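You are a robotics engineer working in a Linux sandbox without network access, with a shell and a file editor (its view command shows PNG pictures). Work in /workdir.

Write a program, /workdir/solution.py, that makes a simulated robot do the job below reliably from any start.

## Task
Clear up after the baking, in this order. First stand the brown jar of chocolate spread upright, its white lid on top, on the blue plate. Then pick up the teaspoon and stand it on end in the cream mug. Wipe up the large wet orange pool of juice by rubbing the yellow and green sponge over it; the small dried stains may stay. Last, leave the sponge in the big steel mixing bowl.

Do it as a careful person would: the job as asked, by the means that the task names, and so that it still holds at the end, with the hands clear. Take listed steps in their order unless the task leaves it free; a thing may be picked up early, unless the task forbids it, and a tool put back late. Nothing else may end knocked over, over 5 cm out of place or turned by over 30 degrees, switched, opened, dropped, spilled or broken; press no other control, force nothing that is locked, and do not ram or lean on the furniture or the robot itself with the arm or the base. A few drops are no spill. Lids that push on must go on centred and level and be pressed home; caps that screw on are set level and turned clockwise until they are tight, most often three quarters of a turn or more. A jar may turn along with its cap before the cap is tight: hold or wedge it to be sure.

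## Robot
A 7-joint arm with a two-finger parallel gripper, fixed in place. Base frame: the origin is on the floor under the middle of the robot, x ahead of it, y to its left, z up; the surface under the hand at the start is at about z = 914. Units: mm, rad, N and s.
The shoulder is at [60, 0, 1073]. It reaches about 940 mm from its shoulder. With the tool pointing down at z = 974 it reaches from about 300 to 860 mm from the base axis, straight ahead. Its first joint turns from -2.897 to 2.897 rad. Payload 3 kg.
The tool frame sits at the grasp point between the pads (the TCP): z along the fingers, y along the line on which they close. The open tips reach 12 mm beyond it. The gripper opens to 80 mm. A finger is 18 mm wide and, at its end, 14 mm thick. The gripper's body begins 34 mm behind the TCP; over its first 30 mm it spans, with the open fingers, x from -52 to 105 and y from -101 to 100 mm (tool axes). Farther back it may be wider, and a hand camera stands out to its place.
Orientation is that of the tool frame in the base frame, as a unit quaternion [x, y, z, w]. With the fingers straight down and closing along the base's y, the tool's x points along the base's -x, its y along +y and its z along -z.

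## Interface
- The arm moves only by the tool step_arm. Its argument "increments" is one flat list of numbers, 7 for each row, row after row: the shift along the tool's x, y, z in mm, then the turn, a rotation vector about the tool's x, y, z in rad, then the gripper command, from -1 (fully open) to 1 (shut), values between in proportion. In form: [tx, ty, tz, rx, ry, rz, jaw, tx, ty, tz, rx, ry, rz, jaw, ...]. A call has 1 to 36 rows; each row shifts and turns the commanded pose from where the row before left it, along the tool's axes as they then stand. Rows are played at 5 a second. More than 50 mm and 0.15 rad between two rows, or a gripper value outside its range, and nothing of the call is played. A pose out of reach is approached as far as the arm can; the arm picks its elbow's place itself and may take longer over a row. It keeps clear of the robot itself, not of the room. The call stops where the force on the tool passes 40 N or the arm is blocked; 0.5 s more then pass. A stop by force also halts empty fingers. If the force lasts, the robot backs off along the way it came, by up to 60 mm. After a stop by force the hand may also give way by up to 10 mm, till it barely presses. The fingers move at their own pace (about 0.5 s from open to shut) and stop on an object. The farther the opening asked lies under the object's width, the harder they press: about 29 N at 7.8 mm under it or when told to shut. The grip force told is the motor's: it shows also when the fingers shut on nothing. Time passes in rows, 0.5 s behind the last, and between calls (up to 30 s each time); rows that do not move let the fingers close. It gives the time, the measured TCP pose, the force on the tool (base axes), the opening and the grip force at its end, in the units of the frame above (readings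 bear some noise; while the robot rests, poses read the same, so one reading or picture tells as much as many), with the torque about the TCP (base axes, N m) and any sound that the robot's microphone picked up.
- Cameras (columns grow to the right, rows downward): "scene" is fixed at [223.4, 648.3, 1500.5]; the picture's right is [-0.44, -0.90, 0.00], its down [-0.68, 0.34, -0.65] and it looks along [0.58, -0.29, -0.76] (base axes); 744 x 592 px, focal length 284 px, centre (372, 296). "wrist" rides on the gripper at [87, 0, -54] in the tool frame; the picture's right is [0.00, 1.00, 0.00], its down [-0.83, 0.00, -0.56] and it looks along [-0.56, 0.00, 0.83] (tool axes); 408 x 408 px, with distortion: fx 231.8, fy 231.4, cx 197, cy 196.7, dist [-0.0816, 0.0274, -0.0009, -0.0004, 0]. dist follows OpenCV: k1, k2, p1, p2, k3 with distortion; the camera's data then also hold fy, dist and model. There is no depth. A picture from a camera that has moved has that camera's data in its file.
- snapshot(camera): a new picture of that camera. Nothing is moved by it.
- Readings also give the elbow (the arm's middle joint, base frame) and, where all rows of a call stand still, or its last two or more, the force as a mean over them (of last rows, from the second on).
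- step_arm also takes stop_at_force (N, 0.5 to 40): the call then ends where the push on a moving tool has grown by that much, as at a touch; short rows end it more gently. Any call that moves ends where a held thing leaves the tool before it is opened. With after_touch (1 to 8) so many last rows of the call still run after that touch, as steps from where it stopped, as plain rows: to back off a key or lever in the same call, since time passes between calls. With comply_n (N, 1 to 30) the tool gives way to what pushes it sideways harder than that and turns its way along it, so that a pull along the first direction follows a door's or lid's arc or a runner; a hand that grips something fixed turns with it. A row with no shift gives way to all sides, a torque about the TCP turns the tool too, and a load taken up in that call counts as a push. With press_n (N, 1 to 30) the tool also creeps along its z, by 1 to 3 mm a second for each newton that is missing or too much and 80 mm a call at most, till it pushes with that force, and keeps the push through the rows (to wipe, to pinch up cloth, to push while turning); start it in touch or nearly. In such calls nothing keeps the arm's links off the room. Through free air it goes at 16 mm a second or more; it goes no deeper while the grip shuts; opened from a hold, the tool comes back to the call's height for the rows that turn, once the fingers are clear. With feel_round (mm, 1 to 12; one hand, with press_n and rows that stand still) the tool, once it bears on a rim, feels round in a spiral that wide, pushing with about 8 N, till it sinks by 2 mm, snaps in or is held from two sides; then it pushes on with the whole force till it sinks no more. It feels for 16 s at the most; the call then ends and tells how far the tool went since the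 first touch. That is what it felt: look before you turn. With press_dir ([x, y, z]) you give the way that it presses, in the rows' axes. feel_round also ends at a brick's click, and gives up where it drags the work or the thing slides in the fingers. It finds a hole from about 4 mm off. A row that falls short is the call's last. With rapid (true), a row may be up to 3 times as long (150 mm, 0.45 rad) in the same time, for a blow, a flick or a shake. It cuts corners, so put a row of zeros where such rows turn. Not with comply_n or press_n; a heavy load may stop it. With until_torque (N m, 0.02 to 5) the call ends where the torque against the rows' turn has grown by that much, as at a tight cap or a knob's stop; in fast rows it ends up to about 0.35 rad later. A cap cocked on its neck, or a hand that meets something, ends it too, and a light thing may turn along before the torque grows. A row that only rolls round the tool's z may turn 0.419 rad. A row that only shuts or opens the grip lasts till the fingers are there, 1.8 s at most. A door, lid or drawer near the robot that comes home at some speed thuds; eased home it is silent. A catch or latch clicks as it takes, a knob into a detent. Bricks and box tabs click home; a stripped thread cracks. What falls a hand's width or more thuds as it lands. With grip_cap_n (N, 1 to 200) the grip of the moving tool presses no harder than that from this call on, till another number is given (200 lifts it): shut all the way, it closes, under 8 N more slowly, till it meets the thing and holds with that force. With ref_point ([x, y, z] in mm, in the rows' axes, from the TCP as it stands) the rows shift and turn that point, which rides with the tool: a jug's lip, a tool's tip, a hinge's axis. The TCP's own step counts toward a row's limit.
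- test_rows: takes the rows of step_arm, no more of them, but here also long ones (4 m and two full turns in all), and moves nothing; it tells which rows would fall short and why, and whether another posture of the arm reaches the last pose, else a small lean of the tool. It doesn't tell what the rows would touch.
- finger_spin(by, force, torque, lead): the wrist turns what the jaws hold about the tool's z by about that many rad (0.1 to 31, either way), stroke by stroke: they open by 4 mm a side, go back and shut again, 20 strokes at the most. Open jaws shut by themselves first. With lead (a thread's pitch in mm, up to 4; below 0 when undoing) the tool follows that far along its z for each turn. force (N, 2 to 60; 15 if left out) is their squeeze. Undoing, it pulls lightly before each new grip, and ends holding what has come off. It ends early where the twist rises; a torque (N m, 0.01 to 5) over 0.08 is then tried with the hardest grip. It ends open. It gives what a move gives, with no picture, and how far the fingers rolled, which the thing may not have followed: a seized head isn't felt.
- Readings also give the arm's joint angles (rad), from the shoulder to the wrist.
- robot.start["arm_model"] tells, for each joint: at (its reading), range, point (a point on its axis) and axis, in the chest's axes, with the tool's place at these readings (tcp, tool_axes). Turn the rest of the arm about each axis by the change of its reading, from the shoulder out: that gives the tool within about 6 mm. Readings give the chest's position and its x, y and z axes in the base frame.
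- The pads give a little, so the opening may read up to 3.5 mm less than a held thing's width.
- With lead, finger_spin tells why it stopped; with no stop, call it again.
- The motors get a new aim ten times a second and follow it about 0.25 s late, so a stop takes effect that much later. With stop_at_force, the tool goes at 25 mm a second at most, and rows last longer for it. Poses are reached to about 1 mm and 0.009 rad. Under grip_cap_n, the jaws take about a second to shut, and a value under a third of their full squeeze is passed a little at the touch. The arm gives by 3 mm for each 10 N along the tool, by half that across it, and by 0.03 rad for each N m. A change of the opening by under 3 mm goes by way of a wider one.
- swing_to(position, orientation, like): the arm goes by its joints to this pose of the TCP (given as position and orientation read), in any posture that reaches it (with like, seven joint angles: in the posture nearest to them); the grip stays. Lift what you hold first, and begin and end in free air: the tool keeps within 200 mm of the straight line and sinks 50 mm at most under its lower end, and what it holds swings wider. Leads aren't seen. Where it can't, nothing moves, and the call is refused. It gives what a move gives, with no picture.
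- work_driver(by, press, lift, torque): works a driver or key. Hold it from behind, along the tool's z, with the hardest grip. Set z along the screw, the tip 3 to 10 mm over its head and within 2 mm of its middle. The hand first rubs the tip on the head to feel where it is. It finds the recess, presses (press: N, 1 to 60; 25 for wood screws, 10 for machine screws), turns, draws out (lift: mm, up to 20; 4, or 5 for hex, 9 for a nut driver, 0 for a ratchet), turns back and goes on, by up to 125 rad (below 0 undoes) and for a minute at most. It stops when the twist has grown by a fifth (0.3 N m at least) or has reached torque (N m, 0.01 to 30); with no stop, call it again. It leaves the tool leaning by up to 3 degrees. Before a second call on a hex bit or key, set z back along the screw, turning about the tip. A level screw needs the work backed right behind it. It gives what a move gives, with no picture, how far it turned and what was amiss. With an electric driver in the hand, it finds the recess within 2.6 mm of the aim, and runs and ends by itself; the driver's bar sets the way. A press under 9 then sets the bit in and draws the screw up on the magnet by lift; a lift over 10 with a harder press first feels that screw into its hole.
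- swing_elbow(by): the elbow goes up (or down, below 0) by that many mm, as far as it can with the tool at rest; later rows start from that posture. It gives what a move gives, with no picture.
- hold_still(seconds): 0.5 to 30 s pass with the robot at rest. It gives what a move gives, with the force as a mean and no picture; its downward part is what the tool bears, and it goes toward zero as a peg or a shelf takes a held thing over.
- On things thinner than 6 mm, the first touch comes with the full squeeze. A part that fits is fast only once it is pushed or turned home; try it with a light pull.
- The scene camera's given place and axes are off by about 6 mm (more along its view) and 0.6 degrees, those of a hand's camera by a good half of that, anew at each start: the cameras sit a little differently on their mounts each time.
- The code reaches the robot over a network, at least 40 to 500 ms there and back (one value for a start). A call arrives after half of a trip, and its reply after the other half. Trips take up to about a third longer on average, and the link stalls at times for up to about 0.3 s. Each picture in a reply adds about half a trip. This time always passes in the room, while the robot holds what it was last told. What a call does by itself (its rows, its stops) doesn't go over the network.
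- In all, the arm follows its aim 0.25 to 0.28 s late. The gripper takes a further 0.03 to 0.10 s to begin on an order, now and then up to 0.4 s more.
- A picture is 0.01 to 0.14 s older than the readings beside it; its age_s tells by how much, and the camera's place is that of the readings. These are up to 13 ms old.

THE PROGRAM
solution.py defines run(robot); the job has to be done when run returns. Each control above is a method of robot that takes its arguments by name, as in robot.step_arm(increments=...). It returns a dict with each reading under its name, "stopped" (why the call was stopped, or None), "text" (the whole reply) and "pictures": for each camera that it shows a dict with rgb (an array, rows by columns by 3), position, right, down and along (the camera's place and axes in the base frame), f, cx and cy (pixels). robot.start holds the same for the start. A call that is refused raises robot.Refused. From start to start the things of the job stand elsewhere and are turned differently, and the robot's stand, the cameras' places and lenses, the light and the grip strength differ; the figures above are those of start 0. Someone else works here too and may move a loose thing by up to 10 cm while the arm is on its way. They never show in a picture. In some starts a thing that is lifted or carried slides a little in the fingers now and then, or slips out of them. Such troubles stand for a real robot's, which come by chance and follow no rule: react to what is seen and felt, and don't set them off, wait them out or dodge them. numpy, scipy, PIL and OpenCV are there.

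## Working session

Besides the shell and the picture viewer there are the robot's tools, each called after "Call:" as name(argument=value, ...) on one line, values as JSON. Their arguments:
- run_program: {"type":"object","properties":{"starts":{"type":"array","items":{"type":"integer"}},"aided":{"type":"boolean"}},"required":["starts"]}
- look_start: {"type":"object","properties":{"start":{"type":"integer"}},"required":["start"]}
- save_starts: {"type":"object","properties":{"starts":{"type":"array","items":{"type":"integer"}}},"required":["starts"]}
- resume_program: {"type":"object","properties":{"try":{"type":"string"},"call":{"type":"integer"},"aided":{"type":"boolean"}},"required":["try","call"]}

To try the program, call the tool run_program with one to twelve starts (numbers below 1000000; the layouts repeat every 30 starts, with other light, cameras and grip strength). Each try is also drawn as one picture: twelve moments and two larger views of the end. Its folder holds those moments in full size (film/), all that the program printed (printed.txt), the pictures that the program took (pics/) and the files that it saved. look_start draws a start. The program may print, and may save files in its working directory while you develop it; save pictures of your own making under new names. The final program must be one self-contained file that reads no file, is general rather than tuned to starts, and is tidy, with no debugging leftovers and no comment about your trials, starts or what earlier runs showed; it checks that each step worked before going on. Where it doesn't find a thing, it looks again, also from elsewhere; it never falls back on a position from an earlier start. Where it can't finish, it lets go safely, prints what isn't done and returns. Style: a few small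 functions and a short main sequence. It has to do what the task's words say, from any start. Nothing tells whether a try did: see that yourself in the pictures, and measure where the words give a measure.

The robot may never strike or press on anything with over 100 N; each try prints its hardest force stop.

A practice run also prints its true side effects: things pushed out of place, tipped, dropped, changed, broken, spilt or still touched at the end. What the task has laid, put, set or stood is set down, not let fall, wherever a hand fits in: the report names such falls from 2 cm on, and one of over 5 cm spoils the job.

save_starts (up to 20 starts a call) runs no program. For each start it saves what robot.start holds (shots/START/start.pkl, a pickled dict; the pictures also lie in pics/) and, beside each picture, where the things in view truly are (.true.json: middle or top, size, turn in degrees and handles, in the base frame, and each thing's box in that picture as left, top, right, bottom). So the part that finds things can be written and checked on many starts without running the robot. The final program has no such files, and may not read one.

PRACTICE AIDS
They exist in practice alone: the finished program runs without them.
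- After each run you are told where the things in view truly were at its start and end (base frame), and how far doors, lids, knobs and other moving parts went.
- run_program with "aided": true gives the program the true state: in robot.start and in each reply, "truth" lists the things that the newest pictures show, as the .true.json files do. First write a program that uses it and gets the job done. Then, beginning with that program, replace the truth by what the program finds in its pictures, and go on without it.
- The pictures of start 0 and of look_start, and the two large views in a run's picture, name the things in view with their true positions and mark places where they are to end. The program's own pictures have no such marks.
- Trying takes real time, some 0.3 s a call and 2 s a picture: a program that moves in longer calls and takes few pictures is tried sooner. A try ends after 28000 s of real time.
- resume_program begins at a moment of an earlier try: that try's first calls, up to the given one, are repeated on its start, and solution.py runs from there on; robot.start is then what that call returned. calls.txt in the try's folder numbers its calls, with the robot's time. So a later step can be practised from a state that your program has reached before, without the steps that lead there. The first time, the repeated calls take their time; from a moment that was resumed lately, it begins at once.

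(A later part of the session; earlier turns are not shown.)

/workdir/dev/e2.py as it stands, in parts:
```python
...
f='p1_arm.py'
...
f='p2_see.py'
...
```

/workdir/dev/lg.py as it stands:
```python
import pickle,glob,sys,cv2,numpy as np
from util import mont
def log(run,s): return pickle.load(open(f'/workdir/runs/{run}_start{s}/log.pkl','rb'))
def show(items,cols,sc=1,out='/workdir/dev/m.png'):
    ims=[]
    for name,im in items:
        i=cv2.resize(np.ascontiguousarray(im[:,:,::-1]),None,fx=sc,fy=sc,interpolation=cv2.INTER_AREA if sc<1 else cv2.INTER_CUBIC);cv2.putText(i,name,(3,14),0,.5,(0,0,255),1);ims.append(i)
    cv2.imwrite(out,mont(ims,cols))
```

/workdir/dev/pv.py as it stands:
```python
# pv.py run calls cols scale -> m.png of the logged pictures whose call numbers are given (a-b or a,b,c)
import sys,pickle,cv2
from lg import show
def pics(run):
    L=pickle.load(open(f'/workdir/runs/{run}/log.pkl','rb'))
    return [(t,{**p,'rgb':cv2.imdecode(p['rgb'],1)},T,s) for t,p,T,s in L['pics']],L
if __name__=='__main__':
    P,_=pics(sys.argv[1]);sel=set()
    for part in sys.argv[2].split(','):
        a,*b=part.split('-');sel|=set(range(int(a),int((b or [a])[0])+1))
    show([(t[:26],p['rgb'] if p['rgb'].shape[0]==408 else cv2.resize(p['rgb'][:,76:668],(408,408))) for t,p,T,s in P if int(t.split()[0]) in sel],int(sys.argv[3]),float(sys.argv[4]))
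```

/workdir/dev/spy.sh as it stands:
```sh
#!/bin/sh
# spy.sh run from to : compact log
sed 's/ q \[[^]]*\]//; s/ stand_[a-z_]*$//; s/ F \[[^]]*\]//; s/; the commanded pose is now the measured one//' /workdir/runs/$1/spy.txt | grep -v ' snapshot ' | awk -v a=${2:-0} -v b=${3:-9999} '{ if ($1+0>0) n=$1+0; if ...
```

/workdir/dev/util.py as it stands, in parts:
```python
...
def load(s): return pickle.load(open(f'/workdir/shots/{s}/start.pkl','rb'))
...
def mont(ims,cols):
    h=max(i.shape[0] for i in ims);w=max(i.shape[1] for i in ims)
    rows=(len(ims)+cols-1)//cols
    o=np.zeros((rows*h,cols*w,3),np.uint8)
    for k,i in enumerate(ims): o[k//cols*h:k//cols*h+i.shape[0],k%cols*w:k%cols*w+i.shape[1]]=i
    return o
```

Call:
run_program(starts=[412,413,414,415,416,417,418,419,420,421,422,423])

```text
start 412: the program ran to its end; ended at 320 s after 163 calls; force stops 0; side effects: none; picture: runs/041_start412/film.png
truly, at the start (base frame, mm): choc spread jar middle [559.0, 177.0, 973.0], turned -45.0 degrees; side plate middle [855.0, -165.0, 924.0], turned -116.0 degrees; teaspoon middle [525.0, 425.0, 921.0], turned 65.0 degrees; mug middle [646.0, 571.0, 961.0], turned -57.0 degrees; sponge middle [448.0, 581.0, 930.0]; steel mixing bowl middle [559.0, 177.0, 976.0], turned -45.0 degrees; lid middle [559.0, 177.0, 1021.0], turned -45.0 degrees
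truly, at the end (base frame, mm): choc spread jar middle [856.0, -164.0, 975.0], turned -76.0 degrees; side plate middle [855.0, -165.0, 924.0], turned -116.0 degrees; teaspoon middle [658.0, 595.0, 986.0], turned -148.0 degrees; mug middle [646.0, 571.0, 961.0], turned -56.0 degrees; sponge middle [563.0, 178.0, 934.0]; steel mixing bowl middle [559.0, 177.0, 976.0], turned -45.0 degrees; side plate middle [757.0, 318.0, 924.0], turned -45.0 degrees
truly, parts that move: utensil drawer slides from 0 (shut) to 380 (open) mm: 0 at the start, 0 to 0 on the way, 0 at the end; degreaser trigger turns from 0 (shut) to 22 (open) degrees: -0 at the start, -0 to -0 on the way, -0 at the end
All done.

start 413: the program ran to its end; ended at 284 s after 184 calls; force stops 0; side effects: none; picture: runs/041_start413/film.png
truly, at the start (base frame, mm): choc spread jar middle [320.0, 470.0, 973.0], turned 0.0 degrees; side plate middle [690.0, 403.0, 924.0], turned 99.0 degrees; teaspoon middle [72.0, 744.0, 921.0], turned -113.0 degrees; mug middle [158.0, 880.0, 961.0], turned 167.0 degrees; sponge middle [19.0, 587.0, 930.0]; steel mixing bowl middle [320.0, 470.0, 976.0], turned 0.0 degrees; lid middle [320.0, 470.0, 1021.0], turned 0.0 degrees
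truly, at the end (base frame, mm): choc spread jar middle [689.0, 403.0, 975.0], turned -29.0 degrees; side plate middle [690.0, 403.0, 924.0], turned 99.0 degrees; teaspoon middle [193.0, 888.0, 985.0], turned -150.0 degrees; mug middle [158.0, 880.0, 961.0], turned 167.0 degrees; sponge middle [321.0, 472.0, 934.0]; steel mixing bowl middle [320.0, 470.0, 976.0], turned 0.0 degrees; side plate middle [360.0, 710.0, 924.0], turned 0.0 degrees; lid middle [689.0, 403.0, 1024.0], turned -29.0 degrees
truly, parts that move: degreaser trigger turns from 0 (shut) to 22 (open) degrees: -0 at the start, -0 to -0 on the way, -0 at the end
stand_spoon_in_mug: the spoon is no longer under the hand
stand_spoon_in_mug: the arm stopped in a swing (the held thing left the tool; the commanded pose is now the measured one)
All done.

start 414: the program ran to its end; ended at 267 s after 159 calls; force stops 0; side effects: none; picture: runs/041_start414/film.png
truly, at the start (base frame, mm): choc spread jar middle [470.0, -220.0, 973.0], turned -90.0 degrees; side plate middle [463.0, -597.0, 924.0], turned 67.0 degrees; teaspoon middle [641.0, 18.0, 921.0], turned 154.0 degrees; mug middle [820.0, -10.0, 961.0], turned 114.0 degrees; sponge middle [508.0, 210.0, 930.0]; steel mixing bowl middle [470.0, -220.0, 976.0], turned -90.0 degrees; lid middle [470.0, -220.0, 1021.0], turned -90.0 degrees
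truly, at the end (base frame, mm): choc spread jar middle [466.0, -598.0, 975.0], turned -117.0 degrees; side plate middle [463.0, -597.0, 924.0], turned 67.0 degrees; teaspoon middle [848.0, -32.0, 984.0], turned 177.0 degrees; mug middle [820.0, -10.0, 961.0], turned 114.0 degrees; sponge middle [472.0, -221.0, 934.0]; steel mixing bowl middle [470.0, -220.0, 976.0], turned -90.0 degrees; side plate middle [710.0, -260.0, 924.0], turned -90.0 degrees; lid middle [466.0, -598.0, 1024.0], turned -117.0 degrees
truly, parts that move: coffee drawer slides from 0 (shut) to 380 (open) mm: 0 at the start, 0 to 0 on the way, 0 at the end; degreaser trigger turns from 0 (shut) to 22 (open) degrees: -0 at the start, -0 to -0 on the way, -0 at the end; utensil drawer slides from 0 (shut) to 380 (open) mm: 0 at the start, 0 to 0 on the way, 0 at the end
All done.

start 415: the program ran to its end; ended at 292 s after 157 calls; force stops 0; side effects: none; picture: runs/041_start415/film.png
truly, at the start (base frame, mm): choc spread jar middle [470.0, -270.0, 973.0], turned -90.0 degrees; side plate middle [440.0, -736.0, 924.0], turned 65.0 degrees; teaspoon middle [619.0, -91.0, 921.0], turned -162.0 degrees; mug middle [870.0, -127.0, 961.0], turned -82.0 degrees; sponge middle [627.0, 50.0, 930.0]; steel mixing bowl middle [470.0, -270.0, 976.0], turned -90.0 degrees; lid middle [470.0, -270.0, 1021.0], turned -90.0 degrees
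truly, at the end (base frame, mm): choc spread jar middle [442.0, -735.0, 975.0], turned -119.0 degrees; side plate middle [440.0, -736.0, 924.0], turned 65.0 degrees; teaspoon middle [890.0, -114.0, 986.0], turned 174.0 degrees; mug middle [870.0, -127.0, 961.0], turned -82.0 degrees; sponge middle [471.0, -272.0, 934.0]; steel mixing bowl middle [470.0, -270.0, 976.0], turned -90.0 degrees; side plate middle [710.0, -310.0, 924.0], turned -90.0 degrees
truly, parts that move: coffee drawer slides from 0 (shut) to 380 (open) mm: 0 at the start, 0 to 0 on the way, 0 at the end; utensil drawer slides from 0 (shut) to 380 (open) mm: 0 at the start, 0 to 0 on the way, 0 at the end; degreaser trigger turns from 0 (shut) to 22 (open) degrees: -0 at the start, -0 to -0 on the way, -0 at the end
All done.

start 416: the program ran to its end; ended at 300 s after 182 calls; force stops 0; side effects: none; picture: runs/041_start416/film.png
truly, at the start (base frame, mm): choc spread jar middle [523.0, 141.0, 973.0], turned -45.0 degrees; side plate middle [682.0, -117.0, 924.0], turned -139.0 degrees; teaspoon middle [562.0, 402.0, 921.0], turned 61.0 degrees; mug middle [543.0, 555.0, 961.0], turned 9.0 degrees; sponge middle [363.0, 489.0, 930.0]; steel mixing bowl middle [523.0, 141.0, 976.0], turned -45.0 degrees; pod jar lid middle [177.0, 728.0, 1028.0], turned 17.0 degrees; can lid middle [276.0, 686.0, 1024.0], turned -45.0 degrees; coffee pod middle [290.0, 580.0, 936.0], turned -45.0 degrees; food can middle [276.0, 686.0, 968.0], turned -45.0 degrees; pod jar middle [177.0, 728.0, 975.0], turned 17.0 degrees; coffee pod middle [343.0, 633.0, 936.0], turned -5.0 degrees
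truly, at the end (base frame, mm): choc spread jar middle [686.0, -116.0, 975.0], turned -72.0 degrees; side plate middle [682.0, -117.0, 924.0], turned -139.0 degrees; mug middle [543.0, 555.0, 961.0], turned 9.0 degrees; sponge middle [527.0, 138.0, 934.0]; steel mixing bowl middle [523.0, 141.0, 976.0], turned -45.0 degrees; lid middle [686.0, -116.0, 1024.0], turned -72.0 degrees; side plate middle [721.0, 283.0, 924.0], turned -45.0 degrees
truly, parts that move: coffee drawer slides from 0 (shut) to 380 (open) mm: 0 at the start, 0 to 0 on the way, 0 at the end; degreaser trigger turns from 0 (shut) to 22 (open) degrees: -0 at the start, -0 to -0 on the way, -0 at the end; utensil drawer slides from 0 (shut) to 380 (open) mm: 0 at the start, 0 to 0 on the way, 0 at the end
All done.

start 417: the program ran to its end; ended at 295 s after 168 calls; force stops 0; side effects: none; picture: runs/041_start417/film.png
truly, at the start (base frame, mm): choc spread jar middle [488.0, 177.0, 973.0], turned -45.0 degrees; side plate middle [702.0, -66.0, 924.0], turned -69.0 degrees; teaspoon middle [557.0, 479.0, 921.0], turned 125.0 degrees; mug middle [616.0, 561.0, 961.0], turned 157.0 degrees; sponge middle [386.0, 505.0, 930.0]; steel mixing bowl middle [488.0, 177.0, 976.0], turned -45.0 degrees; lid middle [488.0, 177.0, 1021.0], turned -45.0 degrees
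truly, at the end (base frame, mm): choc spread jar middle [704.0, -66.0, 975.0], turned -74.0 degrees; side plate middle [702.0, -66.0, 924.0], turned -69.0 degrees; teaspoon middle [649.0, 570.0, 986.0], turned -136.0 degrees; mug middle [616.0, 561.0, 961.0], turned 157.0 degrees; sponge middle [488.0, 179.0, 934.0]; steel mixing bowl middle [488.0, 177.0, 976.0], turned -45.0 degrees; lid middle [704.0, -66.0, 1024.0], turned -74.0 degrees; side plate middle [686.0, 318.0, 924.0], turned -45.0 degrees
truly, parts that move: coffee drawer slides from 0 (shut) to 380 (open) mm: 0 at the start, 0 to 0 on the way, 0 at the end
All done.

start 418: the program ran to its end; ended at 516 s after 258 calls; force stops 0; side effects: none; picture: runs/041_start418/film.png
truly, at the start (base frame, mm): choc spread jar middle [417.0, 177.0, 973.0], turned -45.0 degrees; side plate middle [616.0, -53.0, 924.0], turned -79.0 degrees; teaspoon middle [535.0, 476.0, 921.0], turned 44.0 degrees; mug middle [448.0, 568.0, 961.0], turned -8.0 degrees; sponge middle [314.0, 624.0, 930.0]; steel mixing bowl middle [417.0, 177.0, 976.0], turned -45.0 degrees; lid middle [417.0, 177.0, 1021.0], turned -45.0 degrees; side plate middle [615.0, 318.0, 924.0], turned -45.0 degrees; degreaser spray head middle [703.0, 675.0, 1054.0], turned -45.0 degrees
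truly, at the end (base frame, mm): choc spread jar middle [618.0, -55.0, 975.0], turned -77.0 degrees; side plate middle [616.0, -53.0, 924.0], turned -79.0 degrees; teaspoon middle [413.0, 550.0, 988.0], turned 38.0 degrees; mug middle [448.0, 568.0, 961.0], turned -8.0 degrees; sponge middle [419.0, 176.0, 934.0]; steel mixing bowl middle [417.0, 177.0, 976.0], turned -45.0 degrees; lid middle [618.0, -55.0, 1024.0], turned -77.0 degrees; side plate middle [615.0, 318.0, 924.0], turned -45.0 degrees
truly, parts that move: coffee drawer slides from 0 (shut) to 380 (open) mm: 0 at the start, 0 to 0 on the way, 0 at the end; degreaser trigger turns from 0 (shut) to 22 (open) degrees: -0 at the start, -0 to -0 on the way, -0 at the end; utensil drawer slides from 0 (shut) to 380 (open) mm: 0 at the start, 0 to 0 on the way, 0 at the end
stand_spoon_in_mug: the spoon is no longer under the hand
stand_spoon_in_mug: the spoon is no longer under the hand
All done.

start 419: the program ran to its end; ended at 288 s after 167 calls; force stops 0; side effects: none; picture: runs/041_start419/film.png
truly, at the start (base frame, mm): choc spread jar middle [453.0, 141.0, 973.0], turned -45.0 degrees; side plate middle [723.0, -180.0, 924.0], turned 153.0 degrees; teaspoon middle [304.0, 495.0, 921.0], turned -152.0 degrees; mug middle [523.0, 530.0, 961.0], turned -120.0 degrees; sponge middle [148.0, 512.0, 930.0]; steel mixing bowl middle [453.0, 141.0, 976.0], turned -45.0 degrees; lid middle [453.0, 141.0, 1021.0], turned -45.0 degrees
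truly, at the end (base frame, mm): choc spread jar middle [724.0, -183.0, 975.0], turned -80.0 degrees; side plate middle [723.0, -180.0, 924.0], turned 153.0 degrees; teaspoon middle [551.0, 559.0, 986.0], turned -136.0 degrees; mug middle [523.0, 530.0, 961.0], turned -120.0 degrees; sponge middle [456.0, 142.0, 934.0]; steel mixing bowl middle [453.0, 141.0, 976.0], turned -45.0 degrees; side plate middle [651.0, 283.0, 924.0], turned -45.0 degrees
truly, parts that move: coffee drawer slides from 0 (shut) to 380 (open) mm: 0 at the start, 0 to 0 on the way, 0 at the end; degreaser trigger turns from 0 (shut) to 22 (open) degrees: -0 at the start, -0 to -0 on the way, -0 at the end
All done.

start 420: the program ran to its end; ended at 264 s after 135 calls; force stops 0; side effects: none; picture: runs/041_start420/film.png
truly, at the start (base frame, mm): choc spread jar middle [453.0, 212.0, 973.0], turned -45.0 degrees; side plate middle [741.0, -85.0, 924.0], turned -62.0 degrees; teaspoon middle [363.0, 464.0, 921.0], turned -177.0 degrees; mug middle [548.0, 595.0, 961.0], turned -66.0 degrees; sponge middle [395.0, 676.0, 930.0]; steel mixing bowl middle [453.0, 212.0, 976.0], turned -45.0 degrees; coffee pod middle [219.0, 651.0, 936.0], turned -45.0 degrees; lid middle [453.0, 212.0, 1021.0], turned -45.0 degrees; can lid middle [205.0, 757.0, 1024.0], turned -45.0 degrees; coffee pod middle [272.0, 704.0, 936.0], turned -5.0 degrees; food can middle [205.0, 757.0, 968.0], turned -45.0 degrees; pod jar lid middle [106.0, 799.0, 1028.0], turned 17.0 degrees
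truly, at the end (base frame, mm): choc spread jar middle [741.0, -87.0, 975.0], turned -82.0 degrees; side plate middle [741.0, -85.0, 924.0], turned -62.0 degrees; teaspoon middle [557.0, 627.0, 985.0], turned -130.0 degrees; mug middle [548.0, 595.0, 961.0], turned -66.0 degrees; sponge middle [453.0, 213.0, 934.0]; steel mixing bowl middle [453.0, 212.0, 976.0], turned -45.0 degrees; side plate middle [651.0, 354.0, 924.0], turned -45.0 degrees
truly, parts that move: degreaser trigger turns from 0 (shut) to 22 (open) degrees: -0 at the start, -0 to -0 on the way, -0 at the end
All done.

start 421: the program ran to its end; ended at 896 s after 607 calls; force stops 0; side effects: top sponge was laid on the spill, not wiped over it; picture: runs/041_start421/film.png
truly, at the start (base frame, mm): choc spread jar middle [488.0, 177.0, 973.0], turned -45.0 degrees; side plate middle [718.0, -65.0, 924.0], turned -52.0 degrees; teaspoon middle [422.0, 390.0, 921.0], turned -163.0 degrees; mug middle [548.0, 544.0, 961.0], turned 111.0 degrees; sponge middle [378.0, 567.0, 930.0]; steel mixing bowl middle [488.0, 177.0, 976.0], turned -45.0 degrees; lid middle [488.0, 177.0, 1021.0], turned -45.0 degrees
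truly, at the end (base frame, mm): choc spread jar middle [719.0, -65.0, 975.0], turned -73.0 degrees; side plate middle [718.0, -65.0, 924.0], turned -52.0 degrees; teaspoon middle [166.0, 478.0, 935.0], turned -118.0 degrees; mug middle [548.0, 544.0, 961.0], turned 111.0 degrees; sponge middle [220.0, 541.0, 930.0]; steel mixing bowl middle [488.0, 177.0, 976.0], turned -45.0 degrees; coffee pod middle [239.0, 648.0, 936.0], turned -50.0 degrees; can lid middle [240.0, 721.0, 1024.0], turned -45.0 degrees; coffee pod middle [307.0, 668.0, 936.0], turned -5.0 degrees; food can middle [240.0, 721.0, 968.0], turned -45.0 degrees; pod jar middle [141.0, 764.0, 975.0], turned 17.0 degrees
truly, parts that move: coffee drawer slides from 0 (shut) to 380 (open) mm: 0 at the start, 0 to 0 on the way, 0 at the end; degreaser trigger turns from 0 (shut) to 22 (open) degrees: -0 at the start, -0 to -0 on the way, -0 at the end; utensil drawer slides from 0 (shut) to 380 (open) mm: 0 at the start, 0 to 0 on the way, 0 at the end
stand_spoon_in_mug: the arm stopped on its way (stopped in row 16: the held thing left the tool; the commanded pose is now the measured one)
stand_spoon_in_mug: the arm stopped on its way (stopped in row 9: the held thing left the tool; the commanded pose is now the measured one)
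stand_spoon_in_mug: the fingertips did not touch down beside the spoon
stand_spoon_in_mug: the fingertips did not touch down beside the spoon
stand_spoon_in_mug: the fingers did not get the spoon's handle
stand_spoon_in_mug: the fingers did not get the spoon's handle
stand_spoon_in_mug: the spoon is not where it was
stand_spoon_in_mug: the fingers did not get the spoon's handle
stand_spoon_in_mug: the fingertips did not touch down beside the spoon
stand_spoon_in_mug: the fingers did not get the spoon's handle
stand_spoon_in_mug: the fingers did not get the spoon's handle
stand_spoon_in_mug: the fingers did not get the spoon's handle
stand_spoon_in_mug: the fingers did not get the spoon's handle
stand_spoon_in_mug: the fingers did not get the spoon's handle
stand_spoon_in_mug: the fingers did not get the spoon's handle
Not done: stand spoon in mug, wipe pool, leave sponge in bowl

start 422: the program ran to its end; ended at 331 s after 188 calls; force stops 0; side effects: none; picture: runs/041_start422/film.png
truly, at the start (base frame, mm): choc spread jar middle [420.0, -170.0, 973.0], turned -90.0 degrees; side plate middle [368.0, -502.0, 924.0], turned -118.0 degrees; teaspoon middle [564.0, 116.0, 921.0], turned 52.0 degrees; mug middle [855.0, -35.0, 961.0], turned 63.0 degrees; sponge middle [703.0, 95.0, 930.0]; steel mixing bowl middle [420.0, -170.0, 976.0], turned -90.0 degrees; can lid middle [630.0, 390.0, 1024.0], turned -90.0 degrees; coffee pod middle [565.0, 305.0, 936.0], turned -90.0 degrees; pod jar lid middle [590.0, 490.0, 1028.0], turned -28.0 degrees
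truly, at the end (base frame, mm): choc spread jar middle [370.0, -503.0, 975.0], turned -123.0 degrees; side plate middle [368.0, -502.0, 924.0], turned -118.0 degrees; teaspoon middle [870.0, -51.0, 986.0], turned 180.0 degrees; mug middle [855.0, -35.0, 961.0], turned 63.0 degrees; sponge middle [424.0, -170.0, 934.0]; steel mixing bowl middle [420.0, -170.0, 976.0], turned -90.0 degrees; side plate middle [660.0, -210.0, 924.0], turned -90.0 degrees; lid middle [370.0, -503.0, 1024.0], turned -123.0 degrees
truly, parts that move: coffee drawer slides from 0 (shut) to 380 (open) mm: 0 at the start, 0 to 0 on the way, 0 at the end; utensil drawer slides from 0 (shut) to 380 (open) mm: 0 at the start, 0 to 0 on the way, 0 at the end; degreaser trigger turns from 0 (shut) to 22 (open) degrees: -0 at the start, -0 to -0 on the way, -0 at the end
stand_spoon_in_mug: the spoon is no longer under the hand
All done.

start 423: the program ran to its end; ended at 453 s after 230 calls; force stops 0; side effects: none; picture: runs/041_start423/film.png
truly, at the start (base frame, mm): choc spread jar middle [520.0, -220.0, 973.0], turned -90.0 degrees; side plate middle [536.0, -468.0, 924.0], turned -177.0 degrees; teaspoon middle [679.0, 4.0, 921.0], turned -119.0 degrees; mug middle [921.0, -63.0, 961.0], turned 102.0 degrees; sponge middle [780.0, 60.0, 930.0]; steel mixing bowl middle [520.0, -220.0, 976.0], turned -90.0 degrees
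truly, at the end (base frame, mm): choc spread jar middle [537.0, -468.0, 975.0], turned -109.0 degrees; side plate middle [536.0, -468.0, 924.0], turned -177.0 degrees; teaspoon middle [947.0, -84.0, 985.0], turned 179.0 degrees; mug middle [921.0, -63.0, 961.0], turned 103.0 degrees; sponge middle [530.0, -225.0, 937.0]; steel mixing bowl middle [520.0, -220.0, 976.0], turned -90.0 degrees; lid middle [537.0, -468.0, 1024.0], turned -109.0 degrees; side plate middle [760.0, -260.0, 924.0], turned -90.0 degrees
truly, parts that move: coffee drawer slides from 0 (shut) to 380 (open) mm: 0 at the start, 0 to 0 on the way, 0 at the end; utensil drawer slides from 0 (shut) to 380 (open) mm: 0 at the start, 0 to 0 on the way, 0 at the end
stand_spoon_in_mug: the arm stopped on its way (stopped in row 7: the held thing left the tool; the commanded pose is now the measured one)
All done.
```

```bash
cd /workdir; md5sum solution.py; ls runs/041_start421/film; ls runs/041_start421/pics/*.png | wc -l
```

```text
12daf6865bde231d0482d6e2f39caf0d  solution.py
00_0s.png
01_28s.png
02_62s.png
03_118s.png
04_163s.png
05_228s.png
06_318s.png
07_416s.png
08_545s.png
09_678s.png
10_795s.png
11_896s.png
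178
```

View /workdir/runs/041_start421/film.png

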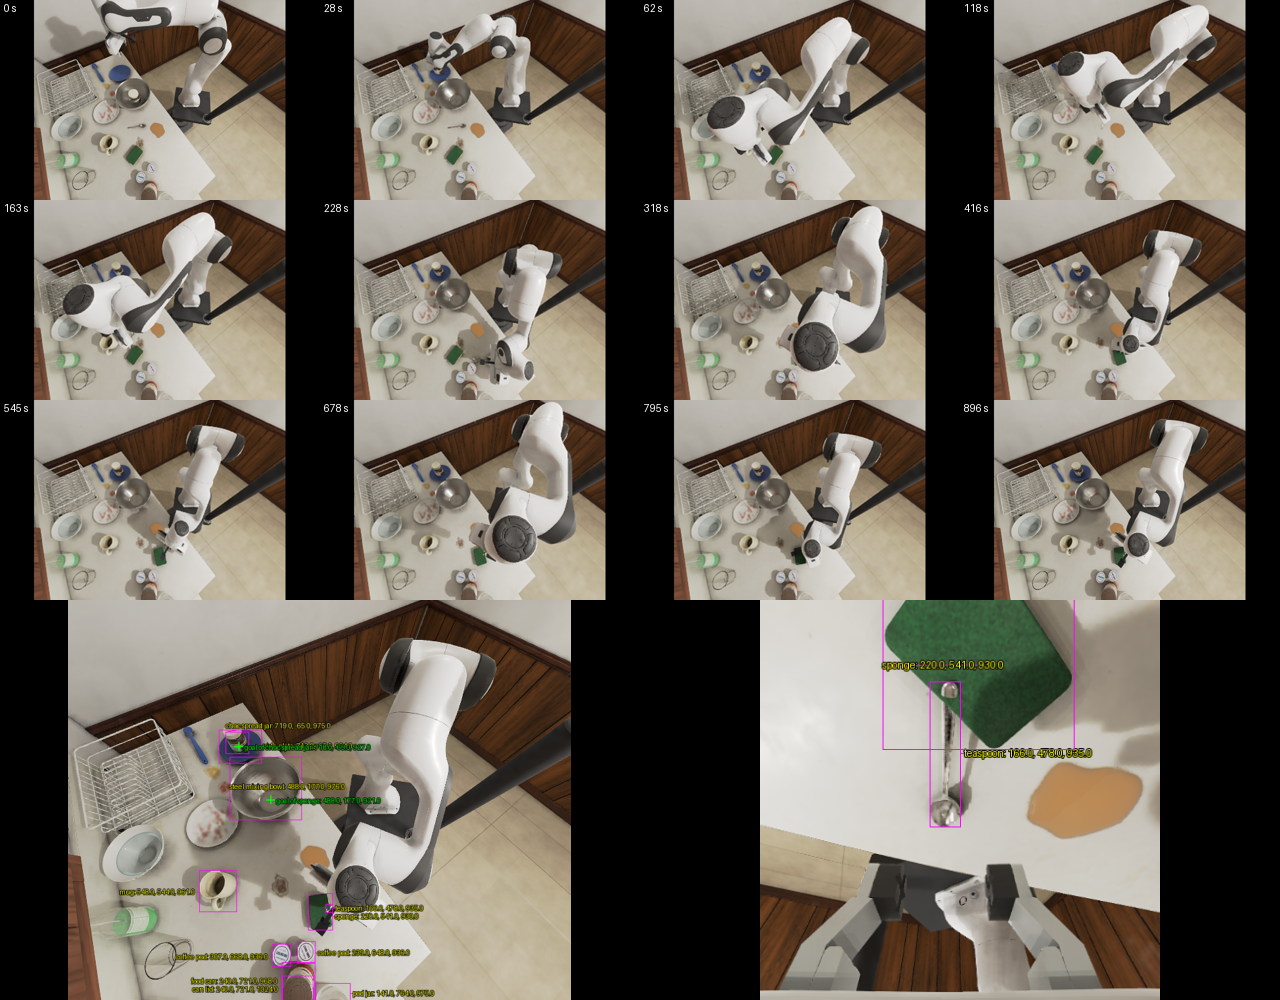

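```bash
cd /workdir; cat > dev/up.py <<'E'
# up.py RUN : list the pictures of an unaided try with call time and camera height;  up.py RUN n1,n2,.. cols scale : montage
import sys,glob,json,numpy as np
from PIL import Image,ImageDraw
run=sys.argv[1]
fs=[f for f in sorted(glob.glob(f'/workdir/runs/{run}/pics/*.png')) if '/000_' not in f]
ts=[l.split() for l in open(f'/workdir/runs/{run}/calls.txt') if 'snapshot' in l]
if len(sys.argv)==2:
    print(' '.join(f"{i}:c{t[0]}:{float(t[1]):.0f}s:z{json.load(open(f[:-4]+'.json'))['position'][2]-914:.0f}" for i,(f,t) in enumerate(zip(fs,ts))))
else:
    sel=[int(x) for x in sys.argv[2].split(',')];cols=int(sys.argv[3]);S=int(408*float(sys.argv[4]))
    M=Image.new('RGB',(S*cols,S*-(-len(sel)//cols)))
    for k,i in enumerate(sel):
        im=Image.open(fs[i]).convert('RGB').resize((S,S));ImageDraw.Draw(im).text((3,3),f'{i} c{ts[i][0]} {ts[i][1]}s',fill=(255,0,0));M.paste(im,((k%cols)*S,(k//cols)*S))
    M.save('/tmp/m.png')
E
python3 dev/up.py 041_start421 | cut -c1-2000
```

```text
0:c1:0s:z746 1:c3:2s:z295 2:c5:3s:z746 3:c7:6s:z354 4:c9:7s:z342 5:c11:10s:z290 6:c13:14s:z252 7:c15:15s:z248 8:c22:26s:z255 9:c24:28s:z220 10:c28:34s:z335 11:c29:34s:z746 12:c33:47s:z341 13:c35:50s:z371 14:c37:51s:z360 15:c39:53s:z401 16:c41:54s:z362 17:c43:56s:z369 18:c45:61s:z325 19:c47:62s:z324 20:c49:65s:z301 21:c51:66s:z326 22:c53:69s:z354 23:c56:76s:z203 24:c60:82s:z118 25:c79:118s:z354 26:c82:124s:z218 27:c86:130s:z133 28:c97:147s:z341 29:c99:150s:z370 30:c101:151s:z360 31:c103:153s:z399 32:c105:154s:z362 33:c107:156s:z373 34:c109:161s:z324 35:c111:163s:z335 36:c114:169s:z151 37:c118:174s:z66 38:c133:201s:z355 39:c137:206s:z352 40:c142:216s:z219 41:c146:222s:z132 42:c159:243s:z343 43:c161:245s:z371 44:c163:247s:z360 45:c165:249s:z401 46:c167:250s:z360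 47:c169:252s:z370 48:c171:257s:z328 49:c173:261s:z347 50:c178:271s:z175 51:c182:277s:z93 52:c202:316s:z354 53:c205:322s:z217 54:c209:327s:z134 55:c214:336s:z341 56:c215:336s:z746 57:c217:340s:z351 58:c219:342s:z371 59:c221:344s:z361 60:c223:346s:z403 61:c225:347s:z360 62:c227:349s:z370 63:c229:354s:z329 64:c231:358s:z353 65:c234:363s:z177 66:c238:369s:z92 67:c243:376s:z354 68:c245:379s:z370 69:c247:380s:z360 70:c249:382s:z400 71:c251:384s:z361 72:c253:385s:z371 73:c255:390s:z324 74:c257:394s:z355 75:c260:402s:z178 76:c264:408s:z92 77:c278:426s:z353 78:c280:429s:z372 79:c282:430s:z361 80:c284:432s:z399 81:c286:434s:z362 82:c288:435s:z370 83:c290:440s:z324 84:c292:443s:z355 85:c295:449s:z177 86:c299:454s:z94 87:c311:470s:z352 88:c313:473s:z369 89:c315:475s:z361 90:c317:477s:z400 91:c319:478s:z360 92:c321:480s:z369 93:c323:485s:z326 94:c325:488s:z354 95:c330:499s:z176 96:c336:509s:z353 97:c338:512s:z370 98:c340:513s:z361 99:c342:515s:z401 100:c344:516s:z360 101:c346:518s:z370 102:c348:523s:z327 103:c350:526s:z354 104:c355:537s:z202 105:c359:543s:z118 106:c373:564s:z353 107:c375:568s:z372 108:c377:569s:z362 109:c379:571s:z400 110:c381:572s:z359 111:c383:574s:z370 112:c385:579s:z327 113:c387:582s:z353 114:c392:592s:
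```

```bash
cd /workdir; python3 dev/up.py 041_start421 38,39,40,41,42,49,50,51,52,53,54,55,57,64,65,66,74,75,76,84 5 0.75
```

```text
(no output)
```

View /tmp/m.png

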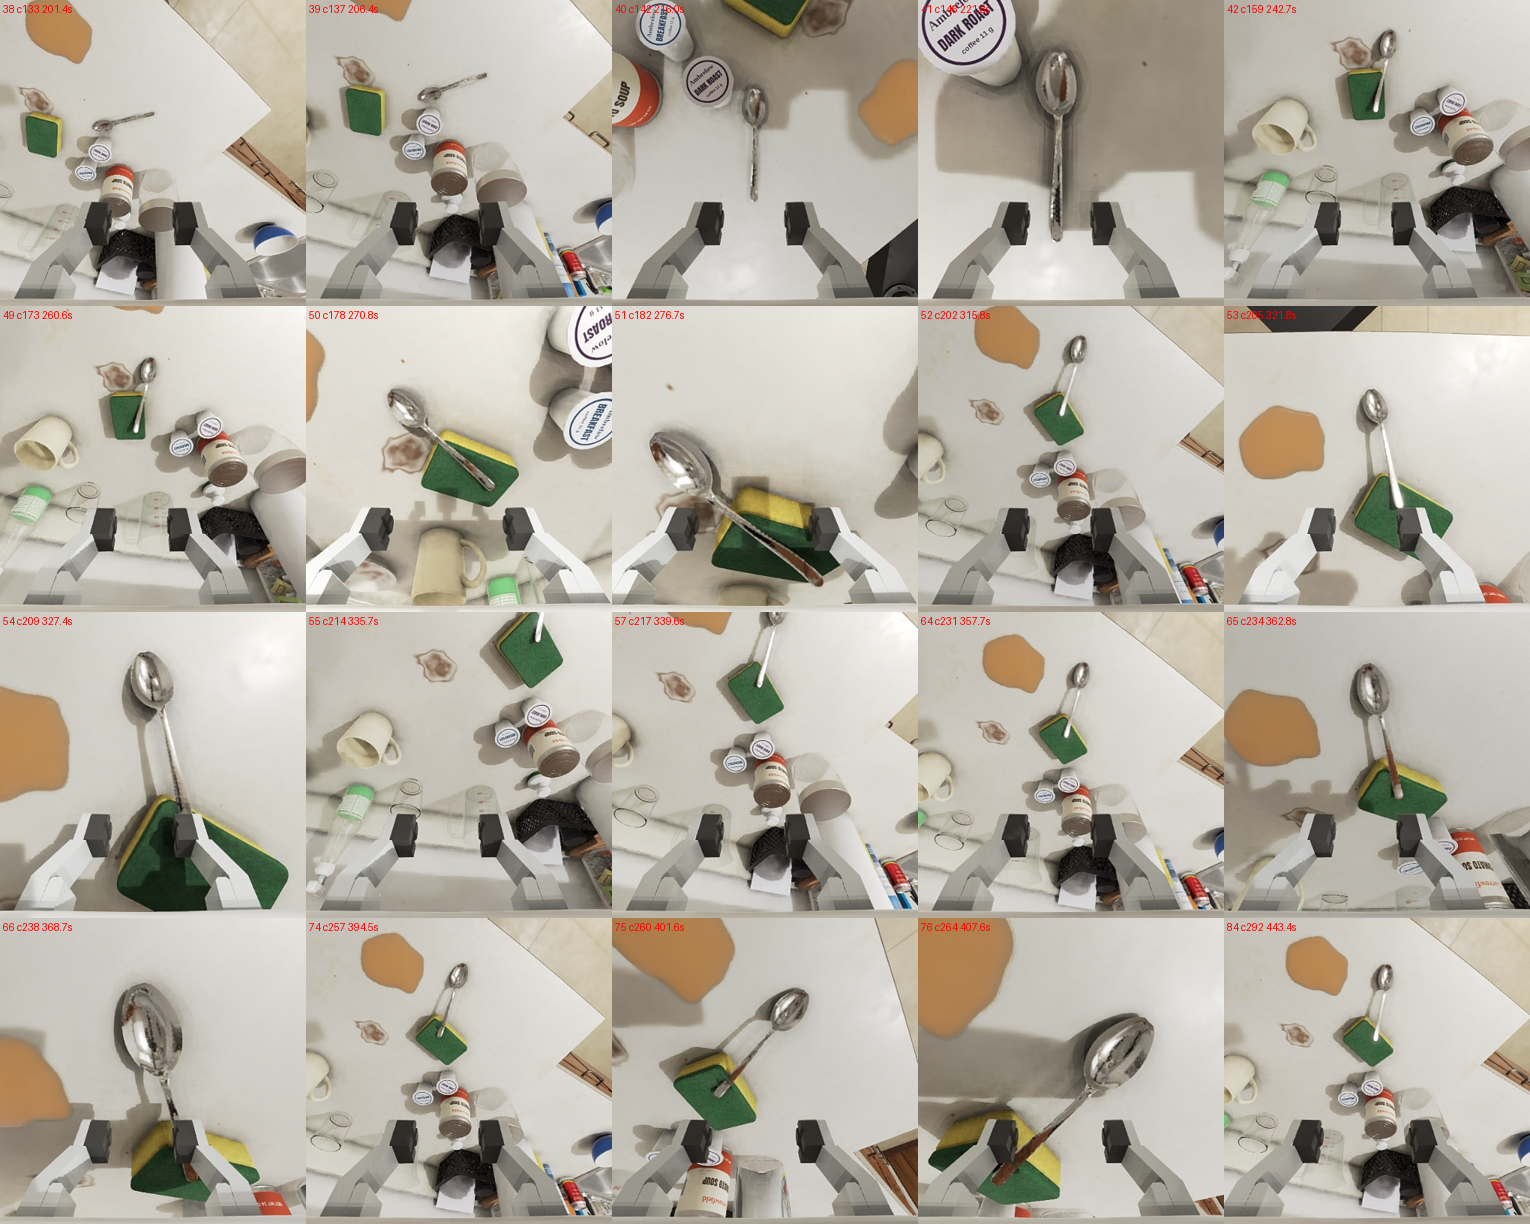

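```bash
cd /workdir
cat > dev/mont.py <<'E'
# mont.py RUN : end views of all tries of a run -> /tmp/m1.png
import sys,glob
from PIL import Image, ImageDraw
ds=sorted(glob.glob(f'/workdir/runs/{sys.argv[1]}_start*'))
M=Image.new('RGB',(4*400,320*-(-len(ds)//4)))
for i,d in enumerate(ds):
    im=Image.open(sorted(glob.glob(d+'/film/*.png'))[-1]).convert('RGB').crop((68,0,572,400)).resize((400,320),Image.LANCZOS)
    ImageDraw.Draw(im).text((5,5),d.split('start')[-1],fill=(255,0,0));M.paste(im,((i%4)*400,(i//4)*320))
M.save('/tmp/m1.png')
E
python3 dev/mont.py 041; for f in $(grep -l "did not touch down beside" runs/0[234]*/spy.txt); do echo $f; grep -B2 "did not touch down beside" $f | grep -v TROUBLE | sed 's/ q \[[^]]*\]//; s/@.*//' | cut -c1-100 | head -4; done 2>/dev/null | head -50
```

```text
runs/027_start341/spy.txt
   # match spoon off [-1.5 -7.5] score 0.24
177 step_ 261.4 [602, -154, 946] F [-0.1, 0.9, 0.9] w 65.4 0.1 TOUCH 
--
   # match spoon off [-7.5  0. ] score 0.30
runs/030_start367/spy.txt
   # match spoon off [-7.5 -1.5] score 0.42
70 step_ 97.3 [570, 575, 938] F [-0.2, -0.6, 0.2] w 50.8 0.0 TOUCH 
runs/040_start397/spy.txt
   # match spoon off [-7.5 -1.5] score 0.39
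65 step_ 107.5 [570, 575, 936] F [0.9, -0.1, 0.4] w 50.9 0.1 TOUCH 
```

View /tmp/m1.png

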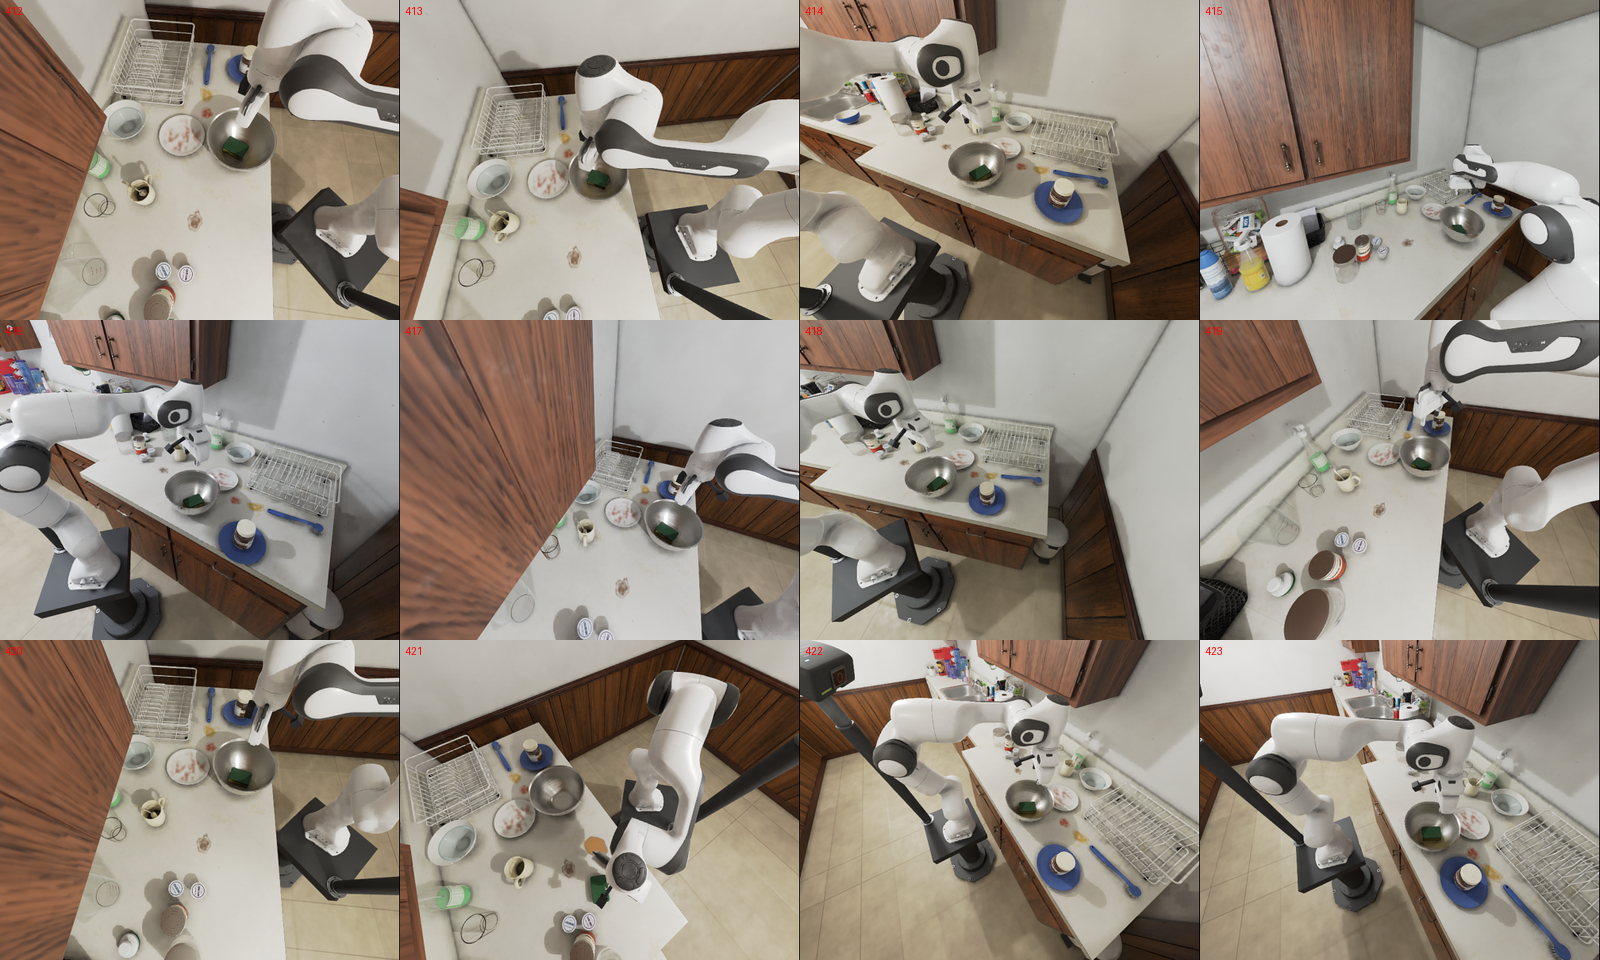

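```bash
cd /workdir; python3 dev/up.py 041_start416 | tr ' ' '\n' | tail -14 | tr '\n' ' '; N=$(python3 dev/up.py 041_start416 | wc -w); python3 dev/up.py 041_start416 $((N-12)),$((N-11)),$((N-10)),$((N-9)),$((N-1)) 5 0.75; cp /tmp/m.png /tmp/m2.png; sh dev/spy.sh 040_start397 55 76 | cut -c1-140; cd dev; python3 pv.py 040_start397 55-66 3 0.75
```

```text
40:c126:192s:z215 41:c128:193s:z186 42:c130:196s:z127 43:c136:209s:z330 44:c138:212s:z303 45:c140:213s:z332 46:c142:216s:z357 47:c144:218s:z350 48:c149:226s:z185 49:c153:231s:z102 50:c173:284s:z354 51:c175:286s:z354 52:c177:288s:z288 53:c182:300s:z354 56 step_ 88.9 [475, 492, 1214] w 50.9 0.1 @ grip reach_for grip_spoon
57 step_ 91.8 [388, 391, 1199] w 50.9 0.0 @ travel reach_for grip_spoon
58 swing 95.0 [388, 390, 1198] w 50.9 0.0 @ swing travel reach_for grip_spoon
59 step_ 98.9 [566, 575, 1038] w 50.9 0.1 @ move travel reach_for grip_spoon
   # locate spoon n=1 [567.46 601.64   1.63] score 0.61 err 5
61 step_ 101.5 [571, 574, 1011] w 50.9 0.1 @ feel reach_for grip_spoon
62 step_ 103.5 [571, 575, 979] w 50.9 0.0 @ feel reach_for grip_spoon
63 step_ 105.2 [570, 574, 954] w 50.9 0.1 @ feel reach_for grip_spoon
   # match spoon off [-7.5 -1.5] score 0.39
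65 step_ 107.5 [570, 575, 936] w 50.9 0.1 TOUCH @ feel touch_down grip_spoon
   # TROUBLE the fingertips did not touch down beside the spoon
66 step_ 108.7 [570, 575, 935] w 50.9 0.0 @ grip release let_go
67 step_ 110.7 [569, 576, 1039] w 50.9 0.1 @ move retrace let_go
68 step_ 114.1 [399, 382, 1200] w 50.9 0.1 @ travel find survey
69 swing 117.2 [398, 382, 1199] w 50.9 0.1 @ swing travel find survey
70 step_ 118.7 [379, 484, 1213] w 50.9 0.1 @ move travel find survey
   # locate sponge n=1 [393.5 509.    2.7] score 0.90 err 2
72 step_ 121.6 [380, 204, 1238] w 50.9 0.1 @ move travel sweep survey
74 step_ 124.3 [486, 295, 1232] w 50.9 0.0 @ move travel sweep survey
76 step_ 126.8 [378, 319, 1269] w 50.9 0.1 @ move travel sweep survey
```

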